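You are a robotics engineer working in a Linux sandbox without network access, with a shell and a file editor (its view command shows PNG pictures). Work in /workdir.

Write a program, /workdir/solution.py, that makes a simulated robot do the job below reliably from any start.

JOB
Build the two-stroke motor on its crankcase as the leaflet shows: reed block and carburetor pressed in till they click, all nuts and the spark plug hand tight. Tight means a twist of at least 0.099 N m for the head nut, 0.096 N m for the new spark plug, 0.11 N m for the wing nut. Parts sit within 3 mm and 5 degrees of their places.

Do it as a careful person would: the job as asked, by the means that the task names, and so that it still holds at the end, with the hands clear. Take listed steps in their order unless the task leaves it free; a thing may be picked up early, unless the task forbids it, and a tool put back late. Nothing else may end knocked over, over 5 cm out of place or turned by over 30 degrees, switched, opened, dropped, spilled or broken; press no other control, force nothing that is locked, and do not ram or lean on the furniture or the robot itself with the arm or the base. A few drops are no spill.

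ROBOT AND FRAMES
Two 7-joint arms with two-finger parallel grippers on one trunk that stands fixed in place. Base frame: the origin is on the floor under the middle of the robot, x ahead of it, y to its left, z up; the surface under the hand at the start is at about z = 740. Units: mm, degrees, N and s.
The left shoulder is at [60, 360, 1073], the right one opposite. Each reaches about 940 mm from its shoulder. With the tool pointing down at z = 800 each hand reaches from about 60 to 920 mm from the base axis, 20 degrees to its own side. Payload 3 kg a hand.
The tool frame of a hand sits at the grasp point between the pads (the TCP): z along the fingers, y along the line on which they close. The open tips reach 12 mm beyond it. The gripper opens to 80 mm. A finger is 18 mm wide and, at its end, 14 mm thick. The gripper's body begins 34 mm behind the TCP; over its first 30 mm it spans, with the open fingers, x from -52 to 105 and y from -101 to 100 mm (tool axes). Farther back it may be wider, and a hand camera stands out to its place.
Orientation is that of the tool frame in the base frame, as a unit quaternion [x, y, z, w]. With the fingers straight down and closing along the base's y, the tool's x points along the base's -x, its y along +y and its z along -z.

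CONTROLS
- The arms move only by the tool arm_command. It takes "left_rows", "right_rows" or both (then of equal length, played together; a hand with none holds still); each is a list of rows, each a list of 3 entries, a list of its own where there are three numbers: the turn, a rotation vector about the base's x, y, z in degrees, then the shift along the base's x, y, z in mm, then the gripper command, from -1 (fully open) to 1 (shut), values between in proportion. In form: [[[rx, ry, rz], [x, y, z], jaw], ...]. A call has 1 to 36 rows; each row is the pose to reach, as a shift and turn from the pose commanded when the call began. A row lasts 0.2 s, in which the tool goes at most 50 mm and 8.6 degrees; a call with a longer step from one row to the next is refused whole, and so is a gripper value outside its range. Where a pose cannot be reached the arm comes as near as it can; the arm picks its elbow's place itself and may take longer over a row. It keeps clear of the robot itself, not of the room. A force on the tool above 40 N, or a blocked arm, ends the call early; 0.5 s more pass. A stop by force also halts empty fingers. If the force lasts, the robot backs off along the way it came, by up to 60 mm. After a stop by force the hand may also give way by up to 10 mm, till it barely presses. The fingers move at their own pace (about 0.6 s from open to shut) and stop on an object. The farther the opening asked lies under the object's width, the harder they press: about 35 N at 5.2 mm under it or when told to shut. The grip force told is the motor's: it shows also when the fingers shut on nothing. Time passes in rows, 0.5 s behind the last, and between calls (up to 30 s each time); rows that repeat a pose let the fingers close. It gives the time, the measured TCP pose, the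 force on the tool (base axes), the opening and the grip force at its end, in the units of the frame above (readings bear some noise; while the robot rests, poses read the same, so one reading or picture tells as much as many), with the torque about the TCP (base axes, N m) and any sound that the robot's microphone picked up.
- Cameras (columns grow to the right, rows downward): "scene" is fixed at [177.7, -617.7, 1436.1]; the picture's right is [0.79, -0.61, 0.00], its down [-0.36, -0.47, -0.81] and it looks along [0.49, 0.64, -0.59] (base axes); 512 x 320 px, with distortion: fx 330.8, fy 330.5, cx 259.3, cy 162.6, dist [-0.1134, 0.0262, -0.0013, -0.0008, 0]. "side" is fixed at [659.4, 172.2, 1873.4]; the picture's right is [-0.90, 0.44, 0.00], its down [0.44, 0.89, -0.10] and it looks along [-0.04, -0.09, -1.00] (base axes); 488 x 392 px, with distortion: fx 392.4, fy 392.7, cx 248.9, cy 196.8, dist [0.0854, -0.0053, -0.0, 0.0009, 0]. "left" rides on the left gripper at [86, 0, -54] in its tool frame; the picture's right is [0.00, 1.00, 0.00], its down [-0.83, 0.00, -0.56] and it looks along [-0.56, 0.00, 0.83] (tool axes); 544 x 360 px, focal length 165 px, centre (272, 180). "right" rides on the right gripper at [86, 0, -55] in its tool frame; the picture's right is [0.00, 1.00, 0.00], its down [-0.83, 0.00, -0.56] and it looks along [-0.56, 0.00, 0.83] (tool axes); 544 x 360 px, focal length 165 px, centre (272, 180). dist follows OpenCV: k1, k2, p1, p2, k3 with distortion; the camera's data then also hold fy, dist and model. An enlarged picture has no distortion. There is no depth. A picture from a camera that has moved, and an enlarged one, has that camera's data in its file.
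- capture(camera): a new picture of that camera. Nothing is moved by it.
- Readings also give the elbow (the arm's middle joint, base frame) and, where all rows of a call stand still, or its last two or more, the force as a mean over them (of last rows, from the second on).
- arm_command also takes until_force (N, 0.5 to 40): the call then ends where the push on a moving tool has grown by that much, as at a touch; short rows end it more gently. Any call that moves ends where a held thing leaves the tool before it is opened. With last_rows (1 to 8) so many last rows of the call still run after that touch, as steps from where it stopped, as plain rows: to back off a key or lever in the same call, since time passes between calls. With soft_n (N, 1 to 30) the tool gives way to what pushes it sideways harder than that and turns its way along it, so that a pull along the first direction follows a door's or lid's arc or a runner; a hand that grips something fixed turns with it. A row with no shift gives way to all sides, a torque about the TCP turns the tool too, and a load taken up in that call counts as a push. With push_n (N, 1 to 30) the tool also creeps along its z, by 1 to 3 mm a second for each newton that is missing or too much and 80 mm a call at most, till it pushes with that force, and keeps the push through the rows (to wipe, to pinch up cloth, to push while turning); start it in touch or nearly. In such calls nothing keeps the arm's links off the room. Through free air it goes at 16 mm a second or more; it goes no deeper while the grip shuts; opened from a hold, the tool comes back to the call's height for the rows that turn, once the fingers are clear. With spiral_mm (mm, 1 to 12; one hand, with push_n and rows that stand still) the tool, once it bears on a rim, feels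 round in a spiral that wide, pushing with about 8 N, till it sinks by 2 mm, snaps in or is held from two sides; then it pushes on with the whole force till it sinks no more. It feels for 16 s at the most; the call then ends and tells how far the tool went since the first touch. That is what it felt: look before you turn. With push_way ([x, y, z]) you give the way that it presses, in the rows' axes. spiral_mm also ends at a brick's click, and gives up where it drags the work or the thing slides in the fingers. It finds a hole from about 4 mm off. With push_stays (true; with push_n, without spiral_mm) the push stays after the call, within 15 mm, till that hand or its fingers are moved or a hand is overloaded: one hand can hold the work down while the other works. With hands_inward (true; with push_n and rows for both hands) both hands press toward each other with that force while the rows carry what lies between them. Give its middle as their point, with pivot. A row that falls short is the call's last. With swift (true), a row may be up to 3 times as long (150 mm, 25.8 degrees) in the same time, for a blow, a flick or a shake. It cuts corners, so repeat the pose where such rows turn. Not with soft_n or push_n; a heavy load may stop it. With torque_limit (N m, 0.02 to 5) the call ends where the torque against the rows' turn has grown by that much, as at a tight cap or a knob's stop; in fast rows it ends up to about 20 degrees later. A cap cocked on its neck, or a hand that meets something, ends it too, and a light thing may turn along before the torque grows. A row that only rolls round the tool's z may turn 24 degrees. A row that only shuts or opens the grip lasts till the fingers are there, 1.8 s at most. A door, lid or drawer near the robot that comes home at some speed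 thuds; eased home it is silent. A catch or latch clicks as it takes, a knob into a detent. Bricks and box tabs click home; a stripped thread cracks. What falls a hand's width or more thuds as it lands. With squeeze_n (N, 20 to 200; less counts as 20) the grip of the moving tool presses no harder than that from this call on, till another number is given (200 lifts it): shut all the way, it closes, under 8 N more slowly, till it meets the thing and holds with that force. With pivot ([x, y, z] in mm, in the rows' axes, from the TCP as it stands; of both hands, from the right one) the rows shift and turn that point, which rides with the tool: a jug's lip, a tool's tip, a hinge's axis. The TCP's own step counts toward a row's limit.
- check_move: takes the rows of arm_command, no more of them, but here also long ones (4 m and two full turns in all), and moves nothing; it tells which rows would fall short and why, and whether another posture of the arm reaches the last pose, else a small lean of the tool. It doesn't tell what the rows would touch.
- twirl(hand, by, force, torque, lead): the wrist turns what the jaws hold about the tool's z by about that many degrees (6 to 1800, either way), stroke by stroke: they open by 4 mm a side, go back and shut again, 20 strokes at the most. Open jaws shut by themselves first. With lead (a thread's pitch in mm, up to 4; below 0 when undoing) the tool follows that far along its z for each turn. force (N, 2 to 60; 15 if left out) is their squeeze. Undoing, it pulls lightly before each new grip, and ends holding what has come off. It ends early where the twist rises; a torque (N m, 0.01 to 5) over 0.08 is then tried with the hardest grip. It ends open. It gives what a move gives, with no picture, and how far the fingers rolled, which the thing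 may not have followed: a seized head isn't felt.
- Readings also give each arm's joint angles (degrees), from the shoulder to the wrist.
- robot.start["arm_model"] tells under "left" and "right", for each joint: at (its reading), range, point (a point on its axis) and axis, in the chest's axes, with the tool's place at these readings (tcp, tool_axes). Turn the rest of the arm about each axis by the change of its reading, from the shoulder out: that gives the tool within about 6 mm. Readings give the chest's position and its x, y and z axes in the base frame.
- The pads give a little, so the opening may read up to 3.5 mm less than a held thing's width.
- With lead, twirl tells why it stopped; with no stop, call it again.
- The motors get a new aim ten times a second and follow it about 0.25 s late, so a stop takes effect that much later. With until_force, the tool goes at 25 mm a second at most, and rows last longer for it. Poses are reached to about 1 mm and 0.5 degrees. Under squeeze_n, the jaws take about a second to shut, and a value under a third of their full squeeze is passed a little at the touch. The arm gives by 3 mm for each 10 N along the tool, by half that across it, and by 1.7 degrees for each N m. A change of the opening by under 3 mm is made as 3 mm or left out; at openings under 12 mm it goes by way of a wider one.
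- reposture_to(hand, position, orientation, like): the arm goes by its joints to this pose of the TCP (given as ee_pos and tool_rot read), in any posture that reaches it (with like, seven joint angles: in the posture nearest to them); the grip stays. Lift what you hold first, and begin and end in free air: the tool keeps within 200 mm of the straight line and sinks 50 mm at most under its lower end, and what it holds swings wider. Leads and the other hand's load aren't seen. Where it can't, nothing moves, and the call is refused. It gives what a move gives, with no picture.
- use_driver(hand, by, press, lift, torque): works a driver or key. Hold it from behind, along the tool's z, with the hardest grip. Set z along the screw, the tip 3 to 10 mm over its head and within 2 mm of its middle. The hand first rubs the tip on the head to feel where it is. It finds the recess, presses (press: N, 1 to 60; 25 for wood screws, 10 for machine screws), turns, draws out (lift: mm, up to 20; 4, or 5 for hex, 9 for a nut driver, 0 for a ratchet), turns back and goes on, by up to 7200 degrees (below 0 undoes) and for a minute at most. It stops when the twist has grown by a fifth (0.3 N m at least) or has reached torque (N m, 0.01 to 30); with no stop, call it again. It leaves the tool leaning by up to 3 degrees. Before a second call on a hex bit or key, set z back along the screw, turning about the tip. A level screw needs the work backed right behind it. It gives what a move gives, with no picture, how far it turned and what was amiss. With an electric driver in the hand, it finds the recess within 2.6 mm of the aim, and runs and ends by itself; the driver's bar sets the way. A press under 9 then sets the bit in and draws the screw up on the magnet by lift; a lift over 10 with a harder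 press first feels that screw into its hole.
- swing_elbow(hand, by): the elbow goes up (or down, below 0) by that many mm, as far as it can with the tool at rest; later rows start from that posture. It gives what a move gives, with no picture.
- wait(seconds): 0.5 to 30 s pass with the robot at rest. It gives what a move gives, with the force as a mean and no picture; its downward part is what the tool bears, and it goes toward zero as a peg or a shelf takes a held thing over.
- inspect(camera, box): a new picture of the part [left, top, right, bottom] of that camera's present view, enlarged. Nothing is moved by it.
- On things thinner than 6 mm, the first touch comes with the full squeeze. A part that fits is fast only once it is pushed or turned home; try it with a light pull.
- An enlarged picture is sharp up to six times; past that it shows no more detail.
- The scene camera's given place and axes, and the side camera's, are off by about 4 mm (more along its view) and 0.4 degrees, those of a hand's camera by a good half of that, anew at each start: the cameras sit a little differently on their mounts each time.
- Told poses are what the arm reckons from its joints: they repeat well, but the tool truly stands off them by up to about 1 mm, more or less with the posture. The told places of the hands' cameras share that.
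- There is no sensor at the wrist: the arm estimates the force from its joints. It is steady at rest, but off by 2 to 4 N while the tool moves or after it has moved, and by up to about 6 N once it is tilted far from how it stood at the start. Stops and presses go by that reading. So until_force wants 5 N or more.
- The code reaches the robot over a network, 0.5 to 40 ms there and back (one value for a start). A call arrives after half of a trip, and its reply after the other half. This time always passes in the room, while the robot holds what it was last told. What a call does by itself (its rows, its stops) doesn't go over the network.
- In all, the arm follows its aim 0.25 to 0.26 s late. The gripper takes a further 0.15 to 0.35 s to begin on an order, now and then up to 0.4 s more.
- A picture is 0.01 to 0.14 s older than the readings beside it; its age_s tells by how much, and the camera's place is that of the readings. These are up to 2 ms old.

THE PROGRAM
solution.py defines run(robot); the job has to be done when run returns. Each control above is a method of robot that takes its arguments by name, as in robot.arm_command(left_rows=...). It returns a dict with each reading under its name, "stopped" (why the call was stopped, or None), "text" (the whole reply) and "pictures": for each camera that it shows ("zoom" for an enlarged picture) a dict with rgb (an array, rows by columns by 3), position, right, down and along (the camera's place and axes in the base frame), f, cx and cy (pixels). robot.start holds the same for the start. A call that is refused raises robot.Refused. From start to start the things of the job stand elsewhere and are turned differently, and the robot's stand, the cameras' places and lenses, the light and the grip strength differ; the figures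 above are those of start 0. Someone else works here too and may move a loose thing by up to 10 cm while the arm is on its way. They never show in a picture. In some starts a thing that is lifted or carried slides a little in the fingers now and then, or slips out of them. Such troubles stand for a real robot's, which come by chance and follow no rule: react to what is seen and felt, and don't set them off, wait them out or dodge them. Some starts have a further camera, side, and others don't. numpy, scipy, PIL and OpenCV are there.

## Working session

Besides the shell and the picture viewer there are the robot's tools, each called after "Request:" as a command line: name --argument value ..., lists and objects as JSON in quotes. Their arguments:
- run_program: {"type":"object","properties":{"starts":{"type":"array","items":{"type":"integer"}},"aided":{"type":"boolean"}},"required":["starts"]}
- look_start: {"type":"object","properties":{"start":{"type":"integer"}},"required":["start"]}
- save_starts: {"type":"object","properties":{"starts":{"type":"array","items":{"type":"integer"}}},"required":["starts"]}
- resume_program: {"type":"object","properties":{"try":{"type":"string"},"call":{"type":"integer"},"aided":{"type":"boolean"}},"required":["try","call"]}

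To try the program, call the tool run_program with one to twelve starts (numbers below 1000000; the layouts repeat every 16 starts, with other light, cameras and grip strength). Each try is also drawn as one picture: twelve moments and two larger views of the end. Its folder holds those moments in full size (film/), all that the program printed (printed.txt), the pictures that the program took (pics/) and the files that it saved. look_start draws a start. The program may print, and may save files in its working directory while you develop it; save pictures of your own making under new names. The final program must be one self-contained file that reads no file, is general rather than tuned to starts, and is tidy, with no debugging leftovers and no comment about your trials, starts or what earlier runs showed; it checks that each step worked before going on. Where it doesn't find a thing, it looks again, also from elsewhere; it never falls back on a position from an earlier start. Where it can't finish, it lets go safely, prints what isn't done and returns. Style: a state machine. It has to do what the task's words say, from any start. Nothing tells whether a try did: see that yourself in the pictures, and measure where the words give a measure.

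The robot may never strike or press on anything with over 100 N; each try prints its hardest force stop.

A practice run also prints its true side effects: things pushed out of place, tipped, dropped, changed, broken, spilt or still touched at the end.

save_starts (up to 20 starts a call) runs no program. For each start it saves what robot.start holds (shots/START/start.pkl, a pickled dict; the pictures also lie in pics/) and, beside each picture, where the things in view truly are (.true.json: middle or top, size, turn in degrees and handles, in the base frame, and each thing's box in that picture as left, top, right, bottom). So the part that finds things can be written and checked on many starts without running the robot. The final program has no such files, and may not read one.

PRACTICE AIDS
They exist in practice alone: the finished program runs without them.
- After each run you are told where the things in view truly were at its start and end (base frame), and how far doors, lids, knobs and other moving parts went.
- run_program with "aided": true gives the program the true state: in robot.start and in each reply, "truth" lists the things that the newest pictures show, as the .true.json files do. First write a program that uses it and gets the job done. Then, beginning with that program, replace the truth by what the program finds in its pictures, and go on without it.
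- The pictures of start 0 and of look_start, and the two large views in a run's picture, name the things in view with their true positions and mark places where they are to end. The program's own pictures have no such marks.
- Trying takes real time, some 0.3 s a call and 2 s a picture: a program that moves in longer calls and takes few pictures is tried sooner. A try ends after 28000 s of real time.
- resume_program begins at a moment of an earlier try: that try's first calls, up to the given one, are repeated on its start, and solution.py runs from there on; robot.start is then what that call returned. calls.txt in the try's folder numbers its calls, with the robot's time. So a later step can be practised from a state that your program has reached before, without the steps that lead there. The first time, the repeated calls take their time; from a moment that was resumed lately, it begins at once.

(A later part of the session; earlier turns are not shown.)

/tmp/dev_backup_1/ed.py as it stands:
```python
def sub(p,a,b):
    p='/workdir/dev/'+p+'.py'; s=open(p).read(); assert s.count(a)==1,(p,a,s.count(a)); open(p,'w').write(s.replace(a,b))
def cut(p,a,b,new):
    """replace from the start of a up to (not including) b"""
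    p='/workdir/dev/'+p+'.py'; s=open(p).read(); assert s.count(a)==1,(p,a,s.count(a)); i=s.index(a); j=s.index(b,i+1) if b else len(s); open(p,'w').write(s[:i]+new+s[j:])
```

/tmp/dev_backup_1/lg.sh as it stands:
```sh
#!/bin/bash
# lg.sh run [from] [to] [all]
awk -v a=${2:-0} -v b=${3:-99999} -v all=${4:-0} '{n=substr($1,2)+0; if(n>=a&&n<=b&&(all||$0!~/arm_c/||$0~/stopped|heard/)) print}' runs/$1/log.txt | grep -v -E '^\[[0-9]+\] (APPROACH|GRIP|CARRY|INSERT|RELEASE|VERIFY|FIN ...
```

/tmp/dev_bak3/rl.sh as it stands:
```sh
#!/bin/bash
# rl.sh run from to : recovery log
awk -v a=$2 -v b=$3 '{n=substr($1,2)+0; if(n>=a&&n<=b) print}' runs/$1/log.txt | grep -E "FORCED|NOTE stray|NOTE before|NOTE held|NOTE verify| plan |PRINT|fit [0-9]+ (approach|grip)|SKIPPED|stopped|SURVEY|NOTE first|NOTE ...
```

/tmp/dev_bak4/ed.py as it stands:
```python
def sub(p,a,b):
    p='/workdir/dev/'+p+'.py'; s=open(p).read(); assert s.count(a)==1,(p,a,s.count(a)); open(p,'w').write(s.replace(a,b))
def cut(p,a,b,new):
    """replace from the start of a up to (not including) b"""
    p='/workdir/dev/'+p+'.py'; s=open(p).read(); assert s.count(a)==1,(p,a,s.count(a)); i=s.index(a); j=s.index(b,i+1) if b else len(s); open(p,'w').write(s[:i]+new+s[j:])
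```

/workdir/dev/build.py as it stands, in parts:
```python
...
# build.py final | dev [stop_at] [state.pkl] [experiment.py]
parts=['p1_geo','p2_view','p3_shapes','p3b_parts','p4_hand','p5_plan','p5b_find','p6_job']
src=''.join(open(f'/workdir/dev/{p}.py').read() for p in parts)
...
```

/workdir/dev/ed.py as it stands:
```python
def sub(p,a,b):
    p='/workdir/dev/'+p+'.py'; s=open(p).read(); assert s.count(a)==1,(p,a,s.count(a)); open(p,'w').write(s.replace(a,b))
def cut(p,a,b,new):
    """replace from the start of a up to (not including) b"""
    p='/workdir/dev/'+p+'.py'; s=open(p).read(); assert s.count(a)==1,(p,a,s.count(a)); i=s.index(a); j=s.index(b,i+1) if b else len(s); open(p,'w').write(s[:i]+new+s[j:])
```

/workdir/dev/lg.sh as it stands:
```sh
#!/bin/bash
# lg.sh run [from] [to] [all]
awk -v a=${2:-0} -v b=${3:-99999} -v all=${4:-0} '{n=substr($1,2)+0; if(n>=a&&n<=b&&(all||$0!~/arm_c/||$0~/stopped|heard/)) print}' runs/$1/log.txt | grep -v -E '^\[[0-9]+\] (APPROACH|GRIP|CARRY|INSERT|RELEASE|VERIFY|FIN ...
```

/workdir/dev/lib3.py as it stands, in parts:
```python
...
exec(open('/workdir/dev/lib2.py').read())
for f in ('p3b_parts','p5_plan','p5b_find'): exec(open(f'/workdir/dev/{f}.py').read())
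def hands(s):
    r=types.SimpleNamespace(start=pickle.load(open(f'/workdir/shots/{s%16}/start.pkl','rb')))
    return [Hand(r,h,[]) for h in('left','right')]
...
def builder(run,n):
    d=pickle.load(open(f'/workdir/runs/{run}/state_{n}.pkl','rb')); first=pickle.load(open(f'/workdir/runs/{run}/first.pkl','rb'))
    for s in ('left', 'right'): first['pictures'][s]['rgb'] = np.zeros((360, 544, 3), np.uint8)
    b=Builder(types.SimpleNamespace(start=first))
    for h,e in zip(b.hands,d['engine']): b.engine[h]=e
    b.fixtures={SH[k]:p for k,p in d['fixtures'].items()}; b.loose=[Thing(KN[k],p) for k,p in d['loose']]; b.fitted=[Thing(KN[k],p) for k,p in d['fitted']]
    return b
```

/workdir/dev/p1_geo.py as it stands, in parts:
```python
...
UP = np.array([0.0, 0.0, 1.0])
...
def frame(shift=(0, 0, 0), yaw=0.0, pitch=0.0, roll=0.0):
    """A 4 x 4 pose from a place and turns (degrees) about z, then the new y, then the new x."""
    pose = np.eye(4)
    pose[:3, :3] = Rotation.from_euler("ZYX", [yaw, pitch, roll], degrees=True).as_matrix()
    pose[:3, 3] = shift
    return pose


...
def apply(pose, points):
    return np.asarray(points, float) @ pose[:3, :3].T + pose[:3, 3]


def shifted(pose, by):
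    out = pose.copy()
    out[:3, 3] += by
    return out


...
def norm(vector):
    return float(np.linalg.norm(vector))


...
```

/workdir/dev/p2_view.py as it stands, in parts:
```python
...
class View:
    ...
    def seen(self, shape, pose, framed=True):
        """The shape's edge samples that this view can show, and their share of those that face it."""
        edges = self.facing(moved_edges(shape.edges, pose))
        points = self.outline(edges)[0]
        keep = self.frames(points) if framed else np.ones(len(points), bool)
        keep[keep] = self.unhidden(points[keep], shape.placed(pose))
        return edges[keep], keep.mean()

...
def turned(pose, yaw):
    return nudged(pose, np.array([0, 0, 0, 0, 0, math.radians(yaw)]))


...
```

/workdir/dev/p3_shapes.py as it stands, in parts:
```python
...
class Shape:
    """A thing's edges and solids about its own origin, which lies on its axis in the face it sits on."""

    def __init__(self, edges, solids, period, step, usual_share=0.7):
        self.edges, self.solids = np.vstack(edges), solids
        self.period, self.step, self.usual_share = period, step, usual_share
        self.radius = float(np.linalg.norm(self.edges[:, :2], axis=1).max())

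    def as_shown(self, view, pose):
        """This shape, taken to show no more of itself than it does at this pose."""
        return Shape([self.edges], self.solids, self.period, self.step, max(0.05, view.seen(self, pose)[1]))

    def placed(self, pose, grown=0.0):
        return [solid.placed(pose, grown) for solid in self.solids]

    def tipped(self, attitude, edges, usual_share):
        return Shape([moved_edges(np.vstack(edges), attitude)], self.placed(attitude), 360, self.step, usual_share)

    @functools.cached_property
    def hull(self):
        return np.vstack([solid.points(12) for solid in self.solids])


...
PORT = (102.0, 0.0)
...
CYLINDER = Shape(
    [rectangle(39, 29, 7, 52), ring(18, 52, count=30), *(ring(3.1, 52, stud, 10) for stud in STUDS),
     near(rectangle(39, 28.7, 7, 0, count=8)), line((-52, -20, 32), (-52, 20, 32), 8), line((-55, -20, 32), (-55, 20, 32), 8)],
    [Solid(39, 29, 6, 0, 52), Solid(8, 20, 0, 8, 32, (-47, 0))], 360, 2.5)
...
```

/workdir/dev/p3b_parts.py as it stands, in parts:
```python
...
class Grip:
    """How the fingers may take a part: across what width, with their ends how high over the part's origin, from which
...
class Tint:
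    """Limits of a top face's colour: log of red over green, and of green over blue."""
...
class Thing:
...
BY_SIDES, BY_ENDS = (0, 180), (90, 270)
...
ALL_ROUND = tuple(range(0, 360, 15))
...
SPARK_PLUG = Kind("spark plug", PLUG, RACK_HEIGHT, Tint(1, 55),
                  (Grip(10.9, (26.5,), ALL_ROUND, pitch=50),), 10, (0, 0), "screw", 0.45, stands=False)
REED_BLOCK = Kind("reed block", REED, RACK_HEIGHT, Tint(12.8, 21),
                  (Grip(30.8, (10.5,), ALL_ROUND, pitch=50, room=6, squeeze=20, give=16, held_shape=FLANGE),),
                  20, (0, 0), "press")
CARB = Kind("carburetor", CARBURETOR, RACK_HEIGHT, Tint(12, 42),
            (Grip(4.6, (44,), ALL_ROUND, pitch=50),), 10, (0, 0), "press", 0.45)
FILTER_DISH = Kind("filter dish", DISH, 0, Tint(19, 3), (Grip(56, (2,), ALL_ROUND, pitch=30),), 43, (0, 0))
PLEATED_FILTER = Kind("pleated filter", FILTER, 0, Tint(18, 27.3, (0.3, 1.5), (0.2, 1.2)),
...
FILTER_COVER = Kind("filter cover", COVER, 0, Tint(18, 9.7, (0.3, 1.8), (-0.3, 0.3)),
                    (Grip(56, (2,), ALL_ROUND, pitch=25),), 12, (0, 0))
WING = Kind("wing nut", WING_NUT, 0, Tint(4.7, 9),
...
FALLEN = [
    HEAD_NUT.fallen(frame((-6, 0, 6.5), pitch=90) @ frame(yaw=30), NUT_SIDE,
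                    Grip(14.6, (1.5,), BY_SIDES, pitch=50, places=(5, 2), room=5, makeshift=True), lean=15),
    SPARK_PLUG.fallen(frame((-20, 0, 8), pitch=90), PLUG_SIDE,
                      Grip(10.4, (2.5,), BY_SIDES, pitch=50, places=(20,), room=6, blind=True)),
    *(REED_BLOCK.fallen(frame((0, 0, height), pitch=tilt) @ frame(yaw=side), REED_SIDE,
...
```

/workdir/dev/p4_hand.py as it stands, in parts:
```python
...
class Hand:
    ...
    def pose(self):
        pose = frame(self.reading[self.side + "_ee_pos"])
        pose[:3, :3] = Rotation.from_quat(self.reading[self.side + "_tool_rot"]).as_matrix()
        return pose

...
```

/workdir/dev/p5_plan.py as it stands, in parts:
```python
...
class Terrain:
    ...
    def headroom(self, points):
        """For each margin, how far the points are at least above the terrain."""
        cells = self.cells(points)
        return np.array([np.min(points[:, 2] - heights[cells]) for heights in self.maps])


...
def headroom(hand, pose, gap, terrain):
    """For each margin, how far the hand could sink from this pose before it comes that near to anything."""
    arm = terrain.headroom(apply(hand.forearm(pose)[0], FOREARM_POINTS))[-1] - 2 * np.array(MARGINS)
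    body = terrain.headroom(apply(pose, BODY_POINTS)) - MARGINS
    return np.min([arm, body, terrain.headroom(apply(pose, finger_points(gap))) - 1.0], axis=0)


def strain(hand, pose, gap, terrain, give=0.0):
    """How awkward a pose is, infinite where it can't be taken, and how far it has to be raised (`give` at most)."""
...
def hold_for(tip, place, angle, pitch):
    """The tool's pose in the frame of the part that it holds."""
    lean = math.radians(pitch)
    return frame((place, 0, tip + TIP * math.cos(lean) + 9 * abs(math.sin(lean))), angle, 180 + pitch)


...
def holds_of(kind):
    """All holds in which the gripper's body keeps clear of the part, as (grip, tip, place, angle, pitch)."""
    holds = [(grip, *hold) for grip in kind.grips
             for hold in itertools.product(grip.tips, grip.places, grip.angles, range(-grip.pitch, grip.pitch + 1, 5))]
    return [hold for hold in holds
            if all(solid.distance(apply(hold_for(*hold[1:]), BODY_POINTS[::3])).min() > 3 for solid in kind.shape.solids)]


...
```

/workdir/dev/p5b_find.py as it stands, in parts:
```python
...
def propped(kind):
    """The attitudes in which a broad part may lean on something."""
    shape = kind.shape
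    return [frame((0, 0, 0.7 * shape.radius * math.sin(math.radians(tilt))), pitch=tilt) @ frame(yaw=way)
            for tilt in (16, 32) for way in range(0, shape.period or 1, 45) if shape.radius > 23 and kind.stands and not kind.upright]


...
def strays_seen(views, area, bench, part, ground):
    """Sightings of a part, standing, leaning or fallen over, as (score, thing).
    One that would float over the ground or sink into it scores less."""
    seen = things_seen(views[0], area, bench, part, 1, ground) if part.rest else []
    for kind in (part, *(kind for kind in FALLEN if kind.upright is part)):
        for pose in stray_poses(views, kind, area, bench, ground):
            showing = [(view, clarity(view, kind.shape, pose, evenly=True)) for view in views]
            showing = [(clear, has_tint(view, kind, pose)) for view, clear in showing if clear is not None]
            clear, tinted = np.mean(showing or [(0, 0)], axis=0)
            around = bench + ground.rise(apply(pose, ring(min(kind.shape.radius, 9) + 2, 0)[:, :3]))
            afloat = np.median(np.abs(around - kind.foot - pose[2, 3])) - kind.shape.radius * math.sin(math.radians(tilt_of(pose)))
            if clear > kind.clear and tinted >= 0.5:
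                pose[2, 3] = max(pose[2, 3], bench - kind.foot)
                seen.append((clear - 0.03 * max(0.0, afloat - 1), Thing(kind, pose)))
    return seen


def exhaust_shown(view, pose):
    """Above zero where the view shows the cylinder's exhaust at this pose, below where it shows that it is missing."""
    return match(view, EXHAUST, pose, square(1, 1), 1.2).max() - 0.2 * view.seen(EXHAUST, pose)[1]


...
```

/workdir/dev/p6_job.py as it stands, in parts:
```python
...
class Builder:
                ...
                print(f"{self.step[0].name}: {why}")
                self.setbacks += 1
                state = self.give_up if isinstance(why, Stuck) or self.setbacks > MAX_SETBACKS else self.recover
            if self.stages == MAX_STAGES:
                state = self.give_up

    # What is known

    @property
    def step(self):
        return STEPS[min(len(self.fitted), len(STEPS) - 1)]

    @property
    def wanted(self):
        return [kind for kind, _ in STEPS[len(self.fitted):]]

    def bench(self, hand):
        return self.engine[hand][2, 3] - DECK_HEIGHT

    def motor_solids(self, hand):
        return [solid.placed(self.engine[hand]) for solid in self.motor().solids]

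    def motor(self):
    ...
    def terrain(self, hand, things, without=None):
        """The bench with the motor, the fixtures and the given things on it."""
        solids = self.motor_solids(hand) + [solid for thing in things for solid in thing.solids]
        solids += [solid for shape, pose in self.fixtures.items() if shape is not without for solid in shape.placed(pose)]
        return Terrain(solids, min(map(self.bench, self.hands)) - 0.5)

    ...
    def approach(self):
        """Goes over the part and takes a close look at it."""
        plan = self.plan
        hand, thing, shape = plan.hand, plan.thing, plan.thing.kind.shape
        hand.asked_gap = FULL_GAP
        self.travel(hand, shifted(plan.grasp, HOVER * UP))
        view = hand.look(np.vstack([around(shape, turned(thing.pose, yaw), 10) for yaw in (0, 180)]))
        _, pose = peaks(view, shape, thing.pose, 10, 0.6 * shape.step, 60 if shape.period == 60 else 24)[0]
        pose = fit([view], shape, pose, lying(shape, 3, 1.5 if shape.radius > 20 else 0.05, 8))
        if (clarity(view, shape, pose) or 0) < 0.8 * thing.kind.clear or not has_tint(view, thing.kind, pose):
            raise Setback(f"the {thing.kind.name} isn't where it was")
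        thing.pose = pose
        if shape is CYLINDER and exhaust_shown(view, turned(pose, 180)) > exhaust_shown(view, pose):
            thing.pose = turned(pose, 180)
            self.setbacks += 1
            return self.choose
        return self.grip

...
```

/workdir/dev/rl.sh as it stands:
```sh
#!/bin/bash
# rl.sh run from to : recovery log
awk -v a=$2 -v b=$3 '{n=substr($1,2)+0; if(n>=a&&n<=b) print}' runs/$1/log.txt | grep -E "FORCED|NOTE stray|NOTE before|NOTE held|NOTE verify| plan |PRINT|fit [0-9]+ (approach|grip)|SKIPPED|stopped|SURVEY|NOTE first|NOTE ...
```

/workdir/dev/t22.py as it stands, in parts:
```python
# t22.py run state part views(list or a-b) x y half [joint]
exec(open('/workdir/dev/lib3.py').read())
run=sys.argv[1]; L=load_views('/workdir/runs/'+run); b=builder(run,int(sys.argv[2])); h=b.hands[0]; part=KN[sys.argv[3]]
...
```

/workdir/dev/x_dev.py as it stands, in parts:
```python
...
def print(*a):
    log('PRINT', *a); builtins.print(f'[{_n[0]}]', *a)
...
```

View /tmp/c.png

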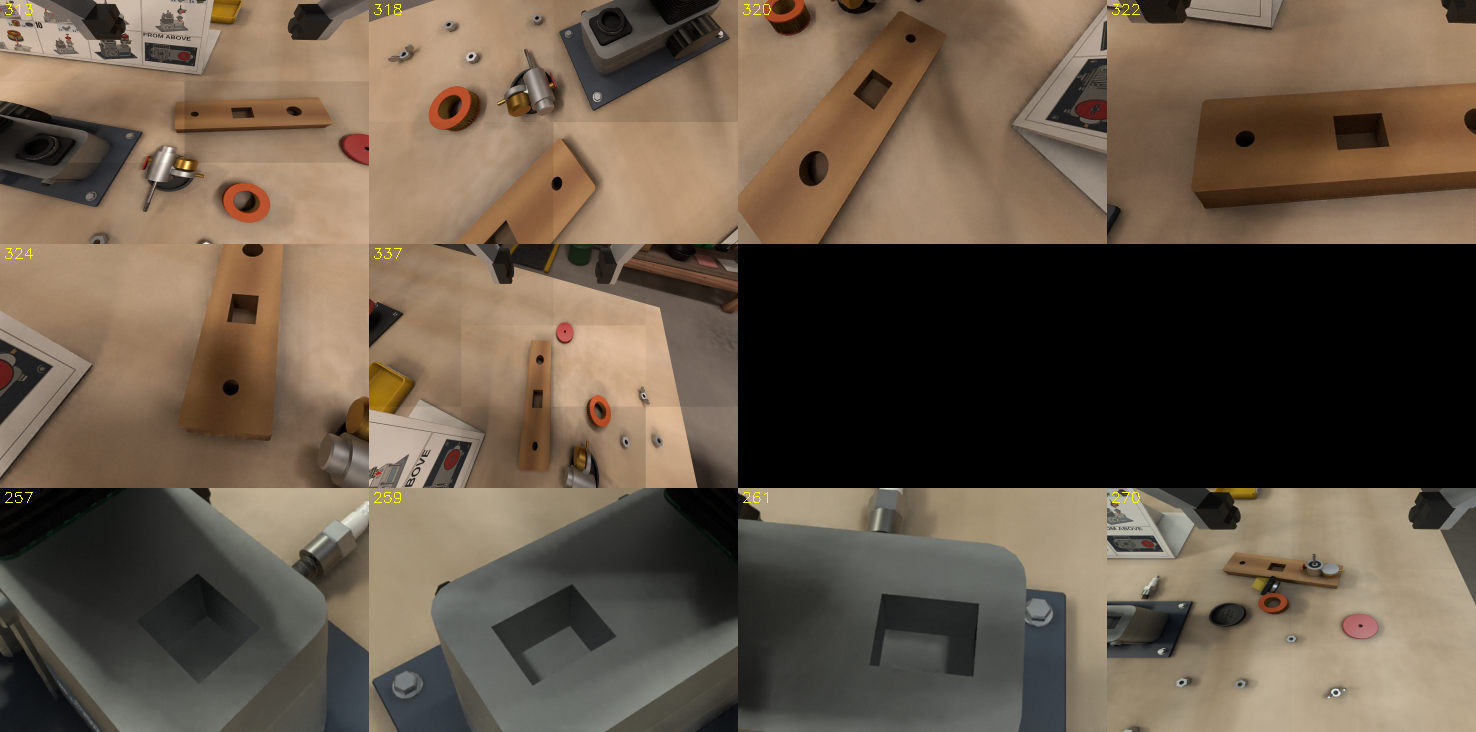

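```bash
cd /workdir; python - <<'E'
exec(open('/workdir/dev/ed.py').read())
sub('p3b_parts','''    @property
    def open_gap(self):
        return self.width + 2 * self.room
''','''    @property
    def open_gap(self):
        return self.width + 2 * self.room

    def askance(self, pose, rock, skew):
        return turned(pose @ frame(roll=rock), skew)
''') if False else None
E
cat > /tmp/t45.py <<'E'
exec(open('/workdir/dev/lib3.py').read())
def note(*a): pass
def feas(b,th,T,grips):
    for g,rock,skew in grips:
        k=replace(th.kind,grips=(g,))
        hs=HC.setdefault((id(th.kind),g),None) or HC.__setitem__((id(th.kind),g),holds_of(k)) or HC[(id(th.kind),g)]
        for h in b.hands:
            if norm((th.pose[:3,3]-h.shoulder)[:2])>960: continue
            for _,*hold in hs:
                if hold[-1]%10: continue
                for s in skew:
                  for r in rock:
                    P=turned(th.pose@hold_for(*hold)@frame(roll=r),s)
                    if strain(h,P,g.open_gap,T)[0]<math.inf: return True
    return False
HC={}
rng=np.random.default_rng(0)
which=sys.argv[1]
G=lambda w,t,pl,room:Grip(w,t,BY_SIDES,pitch=50,places=pl,room=room)
if which=='plug':
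    kind=FALLEN[1]; part=SPARK_PLUG
    opts={'now':[(G(10.4,(2.5,),(20,),6),[0],[0])],'places':[(G(10.4,(2.5,),(20,31),6),[0],[0]),(G(17,(2.5,),(0,-13),5),[0],[0])],
      'skew24':[(G(10.4,(2.5,),(20,),14),[0],[-24,24,-12,12])],'skew45':[(G(10.4,(2.5,),(26,),20),[0],[-45,45,-35,35])],'rock':[(G(10.4,(5.5,),(20,),4),[-10,10],[0])]}
else:
    kind=FALLEN[4]; part=CARB
    opts={'now':[(G(4.6,(5,),(30,),6),[0],[0])],'places':[(G(4.6,(5,10),(30,45),6),[0],[0])],
      'skew24':[(G(4.6,(10,),(42,),10),[0],[-24,24,-12,12])],'skew45':[(G(4.6,(10,),(45,),16),[0],[-45,45,-35,35])],'rock':[(G(4.6,(11,),(30,45),6),[-10,10,-20,20],[0])]}
res=[]
for run,n in (('055_start112',365),('055_start121',309),('057_start4',None),('057_start6',None)):
    if n is None: n=min(int(f.split('_')[-1][:-4]) for f in glob.glob(f'/workdir/runs/{run}/state_*.pkl') if int(f.split('_')[-1][:-4])>125)
    b=builder(run,n); old=[t for t in b.loose if t.kind is part][0]; b.loose=[t for t in b.loose if t is not old and not (part is CARB and t.kind in (SPARK_PLUG,REED_BLOCK))]
    T=b.terrain(b.hands[0],b.loose); seat=apply(b.engine[b.hands[0]],(0,0,0) if part is SPARK_PLUG else (*PORT,0)); k=0
    while k<12:
        p=old.pose[:3,3]+rng.uniform(0,0.9)*(seat-old.pose[:3,3])+rng.normal(0,35,3); p[2]=T.bench+0.5
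        th=Thing(kind,frame(p,rng.uniform(0,360)))
        if T.headroom(apply(th.pose,kind.shape.hull))[0]<-0.1 or p[0]>905: continue
        k+=1; r=[feas(b,th,T,o) for o in opts.values()]; res.append(r)
res=np.array(res); print(list(opts),res.mean(0),'cumul',np.maximum.accumulate(res,1).mean(0),'with now',(res|res[:,:1]).mean(0))
E
(time python /tmp/t45.py plug) 2>&1 | head -4 & (time python /tmp/t45.py carb) 2>&1 | head -4; wait;  W=250 dev/lg.sh 057_start4 380 395 1 | cut -c1-200
```

```text
['now', 'places', 'skew24', 'skew45', 'rock'] [0.1  0.21 0.27 0.27 0.25] cumul [0.1  0.21 0.31 0.44 0.44] with now [0.1  0.21 0.27 0.33 0.25]

real	0m4.632s
user	0m4.566s
['now', 'places', 'skew24', 'skew45', 'rock'] [0.27 0.44 0.35 0.46 0.6 ] cumul [0.27 0.44 0.5  0.6  0.71] with now [0.27 0.44 0.4  0.54 0.6 ]

real	0m8.553s
user	0m8.567s
[380] arm_c r 1 [733.4, -19.2, 898.9] F [-0.3, 0.3, -1.4] M [-0.17, -0.16, -0.05] gap 20.4 0.1 t 784.3 q [157, -118, -99] 
[381] arm_c r 5 [732.4, -18.2, 944.0] F [-0.8, 0.1, -1.4] M [-0.25, -0.04, -0.22] gap 20.4 0.0 t 785.8 q [155, -114, -94] 
[382] arm_c r 1 [731.9, -17.8, 943.8] F [-0.6, 0.1, -1.3] M [-0.22, -0.03, -0.18] gap 79.6 0.0 t 787.3 q [155, -114, -94] 
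[383] fit 57 seen_on_guide CARBURETOR (734.90,-20.81,840.26) y-88.0 t0.4 moved [0.2 -0. -0.01 0.07 0.34 0.4 ] [0.71]
[383] NOTE verify [0.01 0.2 -0.01] [0.07 0.34 0.4 ] 0.71
[383] TRUTH
[383] CHOOSE filter dish 7
[383] plan right 9 (728.43,-162.93,739.29) y0.0 t0.0 hold (0.00,0.00,14.00) y30.0 t0.0 rock 0.0 yaw 90.0 rel 0.0 spot False filter dish -> filter dish 56 
[384] arm_c r 28 [427.1, -294.5, 1113.2] F [-0.9, 0.5, 0.7] M [0.01, 0.05, -0.09] gap 79.6 0.0 t 795.0 q [64, -44, -35] 
[385] arm_c r 4 [389.2, -329.4, 1112.6] F [-0.9, 0.4, -0.3] M [-0.01, 0.14, -0.04] gap 79.6 0.1 t 796.3 q [54, -38, -31] 
[386] arm_c r 14 [728.3, -162.4, 828.6] F [-1.6, 0.1, 0.9] M [-0.04, -0.08, 0.01] gap 79.6 0.1 t 800.1 q [49, -41, 41] 
[387] fit 58 approach DISH (728.07,-162.86,738.05) y-0.0 t0.0 moved [0.84 0.07 -1.25 -0. 0. 0. ] [0.86]
[388] arm_c r 1 [728.0, -162.8, 828.1] F [-1.8, 0.2, 0.4] M [-0.09, -0.01, 0.05] gap 71.7 0.0 t 801.1 q [49, -41, 41] 
[389] arm_c r 3 [728.0, -163.1, 787.3] F [-1.2, 1.4, 0.8] M [-0.15, -0.09, 0.14] gap 71.7 0.0 t 802.3 q [48, -39, 44] 
[390] arm_c r 9 {'until_force': 10} [727.5, -162.9, 752.3] F [-2.7, -0.7, 4.0] M [0.08, 0.12, 0.28] gap 71.7 0.6 t 804.6 q [46, -37, 44] 
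[391] fit 59 grip DISH (727.98,-163.27,738.51) y-0.0 t0.0 moved [-0.09 -0.41 0.46 0. -0. -0. ] [0.77]
[392] arm_c r 1 {'squeeze_n': 200.0} [727.9, -164.1, 752.3] F [-1.6, 0.6, 3.0] M [-0.18, 0.17, 0.16] gap 63.2 0.3 t 805.7 q [46, -37, 44] stopped in row 1 (right hand): the force on the tool passed it
[392] PRINT filter dish: the grip missed it
[392] RECOVER filter dish 7
[393] TRUTH ('filter dish', [729.0, -165.0, 745.0], -88.0, 0, [740.0, 751.0])
[394] TRUTH ('filter dish', [729.0, -165.0, 745.0], -88.0, 0, [740.0, 751.0])
[395] arm_c r 1 [727.9, -164.2, 752.3] F [0.1, 0.8, 0.4] M [-0.3, 0.1, 0.11] gap 72.4 0.0 t 806.5 q [46, -37, 44] 
```

```bash
cd /workdir; python - <<'E'
s=open('/tmp/t45.py').read()
s=s.replace("'rock':[(G(10.4,(5.5,),(20,),4),[-10,10],[0])]}","'skew60':[(G(10.4,(2.5,),(10,),22),[0],range(-60,61,10))],'any':[(G(10.4,(2.5,),(20,-13),6),[0],range(-90,91,10))],'anywide':[(G(10.4,(2.5,),(3,),33),[0],range(-90,91,10))]}")
s=s.replace("'rock':[(G(4.6,(11,),(30,45),6),[-10,10,-20,20],[0])]}","'rock':[(G(4.6,(11,),(30,45),6),[-10,10,-20,20],[0])],'all':[(G(4.6,(5,11),(30,45),14),[0,-10,10,-20,20],range(-45,46,15))],'any':[(G(4.6,(11,),(30,45),6),[0],range(-90,91,10))]}")
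open('/tmp/t45.py','w').write(s)
E
(time python /tmp/t45.py plug) 2>&1 | head -4 & (time python /tmp/t45.py carb) 2>&1 | head -4; wait
```

```text
['now', 'places', 'skew24', 'skew45', 'skew60', 'any', 'anywide'] [0.1  0.21 0.27 0.27 0.4  0.58 0.48] cumul [0.1  0.21 0.31 0.44 0.54 0.6  0.6 ] with now [0.1  0.21 0.27 0.33 0.4  0.58 0.48]

real	0m18.764s
user	0m18.542s
['now', 'places', 'skew24', 'skew45', 'rock', 'all', 'any'] [0.27 0.44 0.35 0.46 0.6  0.88 0.83] cumul [0.27 0.44 0.5  0.6  0.71 0.92 0.96] with now [0.27 0.44 0.4  0.54 0.6  0.88 0.83]

real	0m50.533s
user	0m50.228s
```

```bash
cd /workdir; grep -H " plan " runs/*/log.txt | grep "spot (" | grep -E "carb|F[2345]" | cut -c1-220 | tail; W=210 dev/rl.sh 057_start4 257 380 | grep -v -E "NOTE (before|held)"; W=210 dev/rl.sh 057_start4 588 650 | grep -v -E "NOTE (before|held)" | head -5;  W=210 dev/rl.sh 057_start9 238 300 | grep -v -E "NOTE (before|held)"
```

```text
runs/057_start1/log.txt:[228]   plan right 38 (773.02,-113.61,739.72) y85.1 t1.0 hold (22.80,0.00,29.18) y180.0 t25.0 rock 0.0 yaw 60 rel 0.0 spot (535.02,20.00,740.47) y-90.1 t0.0 F3 -> F3 30.8  
[257] FORCED DROP reed block [812.4 -134.6 898.7]
[257] PRINT reed block: dropped on purpose
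[273] NOTE stray (802.86,-141.07,759.29) y-101.5 t39.6 [((0.59), '(803.92,-141.86,759.29) y-103.5 t53.5', 'reed block'), ((0.59), '(803.58,-141.86,739.29) y166.4 t1.2', 'F2'), ((0.58), '(803.35,-141.69,739.29) 
[273] plan right 24 (803.92,-141.86,759.29) y-103.5 t53.5 hold (0.00,0.00,25.18) y75.0 t25.0 rock 0.0 yaw 60 rel 0.0 spot (534.66,40.00,759.94) y-90.0 reed block -> reed block 30.8 
[275] fit 36 approach REED (798.33,-140.83,757.54) y-104.1 t53.5 moved [0.89 -1.13 -1.75 -0. 0. -3.61] [0.33]
[275] PRINT reed block: the reed block isn't where it was
[292] NOTE stray (804.17,-142.01,739.29) y166.4 [((0.64), '(803.83,-141.93,759.29) y-103.4 t53.6', 'reed block'), ((0.64), '(803.83,-141.93,759.29) y-103.4 t53.6', 'reed block'), ((0.6), '(803.31,-141.82,739.29
[292] plan right 57 (803.83,-141.93,759.29) y-103.4 t53.6 hold (0.00,0.00,25.18) y-105.0 t25.0 rock 0.0 yaw 195 rel 0.0 spot (534.66,40.00,759.94) y-90.0 reed block -> reed block 30.8 
[295] fit 37 approach REED (804.27,-142.01,753.97) y-103.2 t53.6 moved [-0.64 1. -5.32 0. 0. 0.25] [0.58]
[299] fit 38 grip REED (804.01,-141.78,753.30) y-103.1 t53.6 moved [-0.25 0.23 -0.67 0. 0. 0.07] [0.38]
[300] arm_c r 1 {'squeeze_n': 20} [784.6, -137.6, 769.3] gap 23.1 15.1 t 600.4 q [27, -12, -14] 
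[308] plan right 4 (534.76,40.57,759.94) y105.0 hold (0.00,0.00,22.50) y-30.0 rock 0.0 yaw 180.0 rel 0.0 spot False reed block -> reed block 30.8 
[310] fit 41 approach REED (531.70,47.07,758.89) y109.5 moved [0.18 1.1 -1.06 0. -0. -1.51] [0.69]
[314] fit 42 grip REED (531.66,46.91,758.53) y109.3 moved [-0.04 -0.16 -0.35 -0. 0. -0.19] [0.54]
[315] arm_c r 1 {'squeeze_n': 20} [531.5, 47.3, 781.6] gap 23.8 13.7 t 628.1 q [63, -22, 26] 
[324] NOTE first down to 13.84 False
[330] NOTE verify [0.11 -0.01 0.32] [0.58 -0.58 0.6 ] 0.63
[330] plan right 15 (861.58,-310.90,765.29) y-111.2 hold (0.00,0.00,56.74) y120.0 t5.0 rock 0.0 yaw 1.5 rel 0.0 spot False carburetor -> carburetor 4.6 
[332] fit 48 approach CARBURETOR (861.55,-311.38,765.02) y-111.5 moved [-0.03 -0.49 -0.28 -0. -0. -0.29] [0.72]
[336] fit 49 grip CARBURETOR (861.71,-311.64,764.84) y-111.7 moved [0.16 -0.26 -0.17 0. -0. -0.28] [0.73]
[337] arm_c r 1 {'squeeze_n': 200.0} [861.1, -311.6, 821.3] gap 4.4 31.3 t 663.6 q [21, -35, 38] 
[344] FORCED DROP carburetor [813.6 -203. 942.2]
[344] PRINT carburetor: dropped on purpose
[358] NOTE stray (830.66,-223.80,752.46) y-134.7 t44.6 [((0.56), '(830.61,-223.58,752.44) y-117.7 t44.5', 'carburetor')]
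[358] plan right 54 (830.61,-223.58,752.44) y-117.7 t44.5 hold (0.00,0.00,58.99) y-75.0 t35.0 rock 0.0 yaw 1.5 rel 0.0 spot False carburetor -> carburetor 4.6 
[361] fit 51 approach CARBURETOR (830.64,-223.81,752.11) y-118.1 t44.5 moved [-1.17 -0.23 -0.33 0. 0. 1.77] [0.61]
[365] fit 52 grip CARBURETOR (830.72,-224.21,752.50) y-117.8 t44.5 moved [0.08 -0.4 0.39 0. 0. 0.3 ] [0.51]
[366] arm_c r 1 {'squeeze_n': 200.0} [860.5, -252.4, 794.8] gap 4.4 30.5 t 755.8 q [157, -101, -62] 
[377] NOTE first down to 3.76 False
[588] FORCED DROP wing nut [689.7 -125.8 976.6]
[588] PRINT wing nut: dropped on purpose
[604] NOTE stray (686.20,-137.46,739.24) y-88.9 [((0.55), '(686.00,-137.27,739.24) y90.9 t1.7', 'wing nut'), ((0.55), '(685.86,-137.48,739.25) y-88.8 t1.3', 'wing nut'), ((0.54), '(685.86,-137.50,739.26) y-88.8
[604] plan left 58 (686.00,-137.27,739.24) y90.9 t1.7 hold (0.00,0.00,15.92) y90.0 t15.0 rock 0.0 yaw 330 rel 0.0 spot (534.66,0.00,739.94) y-90.0 wing nut -> wing nut 31 makeshift
[608] fit 94 approach WING_NUT (685.65,-139.14,739.24) y90.6 t1.7 moved [-0.34 0.12 0. -0. -0. -0.32] [0.55]
[238] FORCED DROP reed block [822.5 -138.6 899.4]
[238] PRINT reed block: dropped on purpose
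[254] NOTE stray (791.75,-115.06,738.89) y-160.2 [((0.52), '(791.40,-115.36,758.89) y-69.8 t52.0', 'reed block'), ((0.52), '(791.09,-115.50,738.89) y-159.8 t1.7', 'F2'), ((0.51), '(790.89,-115.56,738.89) y-159.
[254] plan right 49 (791.40,-115.36,758.89) y-69.8 t52.0 hold (0.00,0.00,25.11) y75.0 t50.0 rock 0.0 yaw 75 rel 0.0 spot (535.91,0.00,759.69) y-89.9 reed block -> reed block 30.8 
[256] fit 35 approach REED (791.21,-115.04,753.61) y-69.8 t52.0 moved [3.05 1.4 -5.28 -0. -0. 0.03] [0.57]
[260] fit 36 grip REED (791.30,-114.99,753.20) y-69.9 t52.0 moved [0.1 0.05 -0.41 -0. -0. -0.09] [0.5]
[262] fit 37 grip REED (791.04,-114.94,752.83) y-69.9 t52.0 moved [-0.26 0.06 -0.37 -0. -0. 0.01] [0.49]
[263] arm_c r 1 {'squeeze_n': 20} [771.9, -122.6, 769.4] gap 22.1 16.4 t 550.2 q [26, -14, 32] 
[271] plan right 5 (535.86,-0.06,759.69) y-14.8 hold (0.00,0.00,22.50) y-15.0 rock 0.0 yaw 180.0 rel 0.0 spot False reed block -> reed block 30.8 
[273] fit 40 approach REED (537.42,2.06,759.07) y-17.8 moved [0.47 -0.04 -0.62 -0. -0. 0.05] [0.63]
[277] fit 41 grip REED (537.71,2.06,758.50) y-17.9 moved [0.29 -0. -0.56 0. 0. -0.16] [0.5]
[278] arm_c r 1 {'squeeze_n': 20} [537.8, 2.3, 782.1] gap 22.1 17.6 t 577.2 q [58, -21, 24] 
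[287] NOTE first down to 13.86 False
[293] NOTE verify [0.02 -0.05 0.04] [-0.36 0.23 -0.22] 0.62
[293] plan right 20 (872.72,-279.96,764.89) y-92.9 hold (0.00,0.00,57.92) y-120.0 t15.0 rock 0.0 yaw 1.5 rel 0.0 spot False carburetor -> carburetor 4.6 
[295] fit 47 approach CARBURETOR (872.90,-280.38,764.93) y-91.7 moved [0.18 -0.42 0.05 -0. 0. 1.14] [0.72]
[299] fit 48 grip CARBURETOR (872.84,-280.19,764.65) y-91.7 moved [-0.06 0.19 -0.28 -0. 0. -0. ] [0.69]
[300] arm_c r 1 {'squeeze_n': 200.0} [872.5, -280.3, 822.8] gap 4.2 39.0 t 615.0 q [9, -3, -10] 
```

```bash
cd /workdir; python - <<'E'
exec(open('/workdir/dev/ed.py').read())
sub('p5b_find','''                pose[2, 3] = max(pose[2, 3], bench - kind.foot)
                seen.append((clear - 0.03 * max(0.0, afloat - 1), Thing(kind, pose)))''','''                seen.append((clear - 0.03 * max(0.0, afloat - 1), Thing(kind, kind.shape.not_under(pose, bench))))''')
sub('p3_shapes','''    @functools.cached_property
    def hull(self):''','''    def not_under(self, pose, height):
        return shifted(pose, max(0.0, height - apply(pose, self.hull)[:, 2].min()) * UP)

    @functools.cached_property
    def hull(self):''')
sub('p6_job','''        thing.pose = pose
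        if shape is CYLINDER and exhaust_shown(view, turned(pose, 180)) > exhaust_shown(view, pose):
            thing.pose = turned(pose, 180)''','''        thing.pose = shape.not_under(pose, self.bench(hand) - 0.2)
        if shape is CYLINDER and exhaust_shown(view, turned(pose, 180)) > exhaust_shown(view, pose):
            thing.pose = turned(thing.pose, 180)''')
sub('p3b_parts','Tint(19, 3), (Grip(56, (2,), ALL_ROUND, pitch=30),)','Tint(19, 3), (Grip(56, (2.8,), ALL_ROUND, pitch=30),)')
sub('p3b_parts','(Grip(56, (2,), ALL_ROUND, pitch=25),), 12','(Grip(56, (2.4,), ALL_ROUND, pitch=25),), 12')
E
ls runs/057_start1/state_*; python dev/t22.py 057_start1 285 carburetor 313,318 760 -130 120;  sed -i 's/if shape.radius > 23 and kind.stands and not kind.upright\]/if shape.radius > 23 and (kind.grips if kind.upright else kind.stands)]/' dev/p5b_find.py; python dev/t22.py 057_start1 285 carburetor 313,318 760 -130 120; cp /tmp/a.png /tmp/a1.png; python dev/t22.py 057_start6 237 "reed block" 270 800 -150 120
```

```text
runs/057_start1/state_110.pkl
runs/057_start1/state_131.pkl
runs/057_start1/state_149.pkl
runs/057_start1/state_162.pkl
runs/057_start1/state_196.pkl
runs/057_start1/state_215.pkl
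runs/057_start1/state_228.pkl
runs/057_start1/state_242.pkl
runs/057_start1/state_249.pkl
runs/057_start1/state_264.pkl
runs/057_start1/state_285.pkl
runs/057_start1/state_304.pkl
runs/057_start1/state_354.pkl
runs/057_start1/state_413.pkl
runs/057_start1/state_43.pkl
runs/057_start1/state_66.pkl
runs/057_start1/state_89.pkl
[313] 23 [(0.39, 'F5', '(735.72,-127.59,751.33) y-176.4 t0.0')]
[318] 20 []
[313] 55 [(0.49, 'F5', '(740.94,-125.85,746.40) y-178.4 t11.4'), (0.49, 'F5', '(740.62,-126.90,746.09) y-178.2 t10.4'), (0.49, 'F5', '(740.63,-126.90,746.09) y-178.2 t10.5')]
[318] 36 [(0.56, 'F5', '(740.79,-126.02,747.38) y-178.2 t10.0'), (0.55, 'F5', '(740.64,-126.30,746.87) y-178.2 t10.1'), (0.55, 'F5', '(740.92,-126.13,747.33) y-178.2 t10.4')]
[270] 20 [(-0.15, 'F2', '(770.92,-233.03,774.27) y-141.6 t38.7')]
```

```bash
cd /workdir; ls; ls dev; ls runs | tail -5; cat dev/build.py; wc -l dev/p*.py dev/x_dev.py
```

```text
dev
pics
runs
shots
solution.py
start0
base0.py
build.py
e0.py
e1.py
e2.py
e3.py
e4.py
e6.py
e7.py
ed.py
lay0.pkl
lay1.pkl
lay10.pkl
lay11.pkl
lay12.pkl
lay13.pkl
lay14.pkl
lay15.pkl
lay2.pkl
lay3.pkl
lay4.pkl
lay5.pkl
lay6.pkl
lay7.pkl
lay8.pkl
lay9.pkl
lg.sh
lg2.sh
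lib.py
lib2.py
lib3.py
m1.py
m2.py
m3.py
m4.py
m5.py
m6.py
m7.py
measure.py
mklay.py
mont.py
p1_geo.py
p2_view.py
p3_shapes.py
p3b_parts.py
p4_hand.py
p5_plan.py
p5b_find.py
p6_job.py
pic.py
rl.sh
st.py
sv.py
t1.py
t10.py
t11.py
t12.py
t13.py
t14.py
t15.py
t16.py
t17.py
t2.py
t20.py
t21.py
t22.py
t3.py
t4.py
t5.py
t6.py
t7.py
t8.py
t9.py
wl.sh
x_dev.py
x_survey.py
056_start3
057_start1
057_start4
057_start6
057_start9
import sys, glob, base64, zlib, re
# build.py final | dev [stop_at] [state.pkl] [experiment.py]
parts=['p1_geo','p2_view','p3_shapes','p3b_parts','p4_hand','p5_plan','p5b_find','p6_job']
src=''.join(open(f'/workdir/dev/{p}.py').read() for p in parts)
if sys.argv[1]=='final':
    src=''.join(l for l in src.splitlines(True) if not l.lstrip().startswith(('note(','TT(')))
else:
    stop=int(sys.argv[2]) if len(sys.argv)>2 else 99
    job=open('/workdir/dev/p6_job.py').read()
    states=sorted(set(re.findall(r'(?:return|else|state =) self\.(\w+)(?=\s*(?:$|if ))',job,re.M))&set(re.findall(r'def (\w+)\(self\)',job))-{'step'})
    src+=f'\nSTOP_AT={stop}\nSTATES={" ".join(states)!r}\n'
    enc=lambda f:base64.b64encode(zlib.compress(open(f,'rb').read())).decode()
    if len(sys.argv)>3 and sys.argv[3]!="-":
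        src+=f'STATE={enc(sys.argv[3])!r}\nFIRST={enc(sys.argv[3].rsplit("/",1)[0]+"/first.pkl")!r}\n'
    else: src+='STATE=None\n'
    src+=open('/workdir/dev/x_dev.py').read()
    if len(sys.argv)>4: src+=open(sys.argv[4]).read()
open('/workdir/solution.py','w').write(src); compile(src,'s','exec'); print(len(src.split('\n')),'lines')
   191 dev/p1_geo.py
   270 dev/p2_view.py
   151 dev/p3_shapes.py
   147 dev/p3b_parts.py
   219 dev/p4_hand.py
   148 dev/p5_plan.py
   112 dev/p5b_find.py
   728 dev/p6_job.py
    19 dev/pic.py
   125 dev/x_dev.py
  2110 total
```

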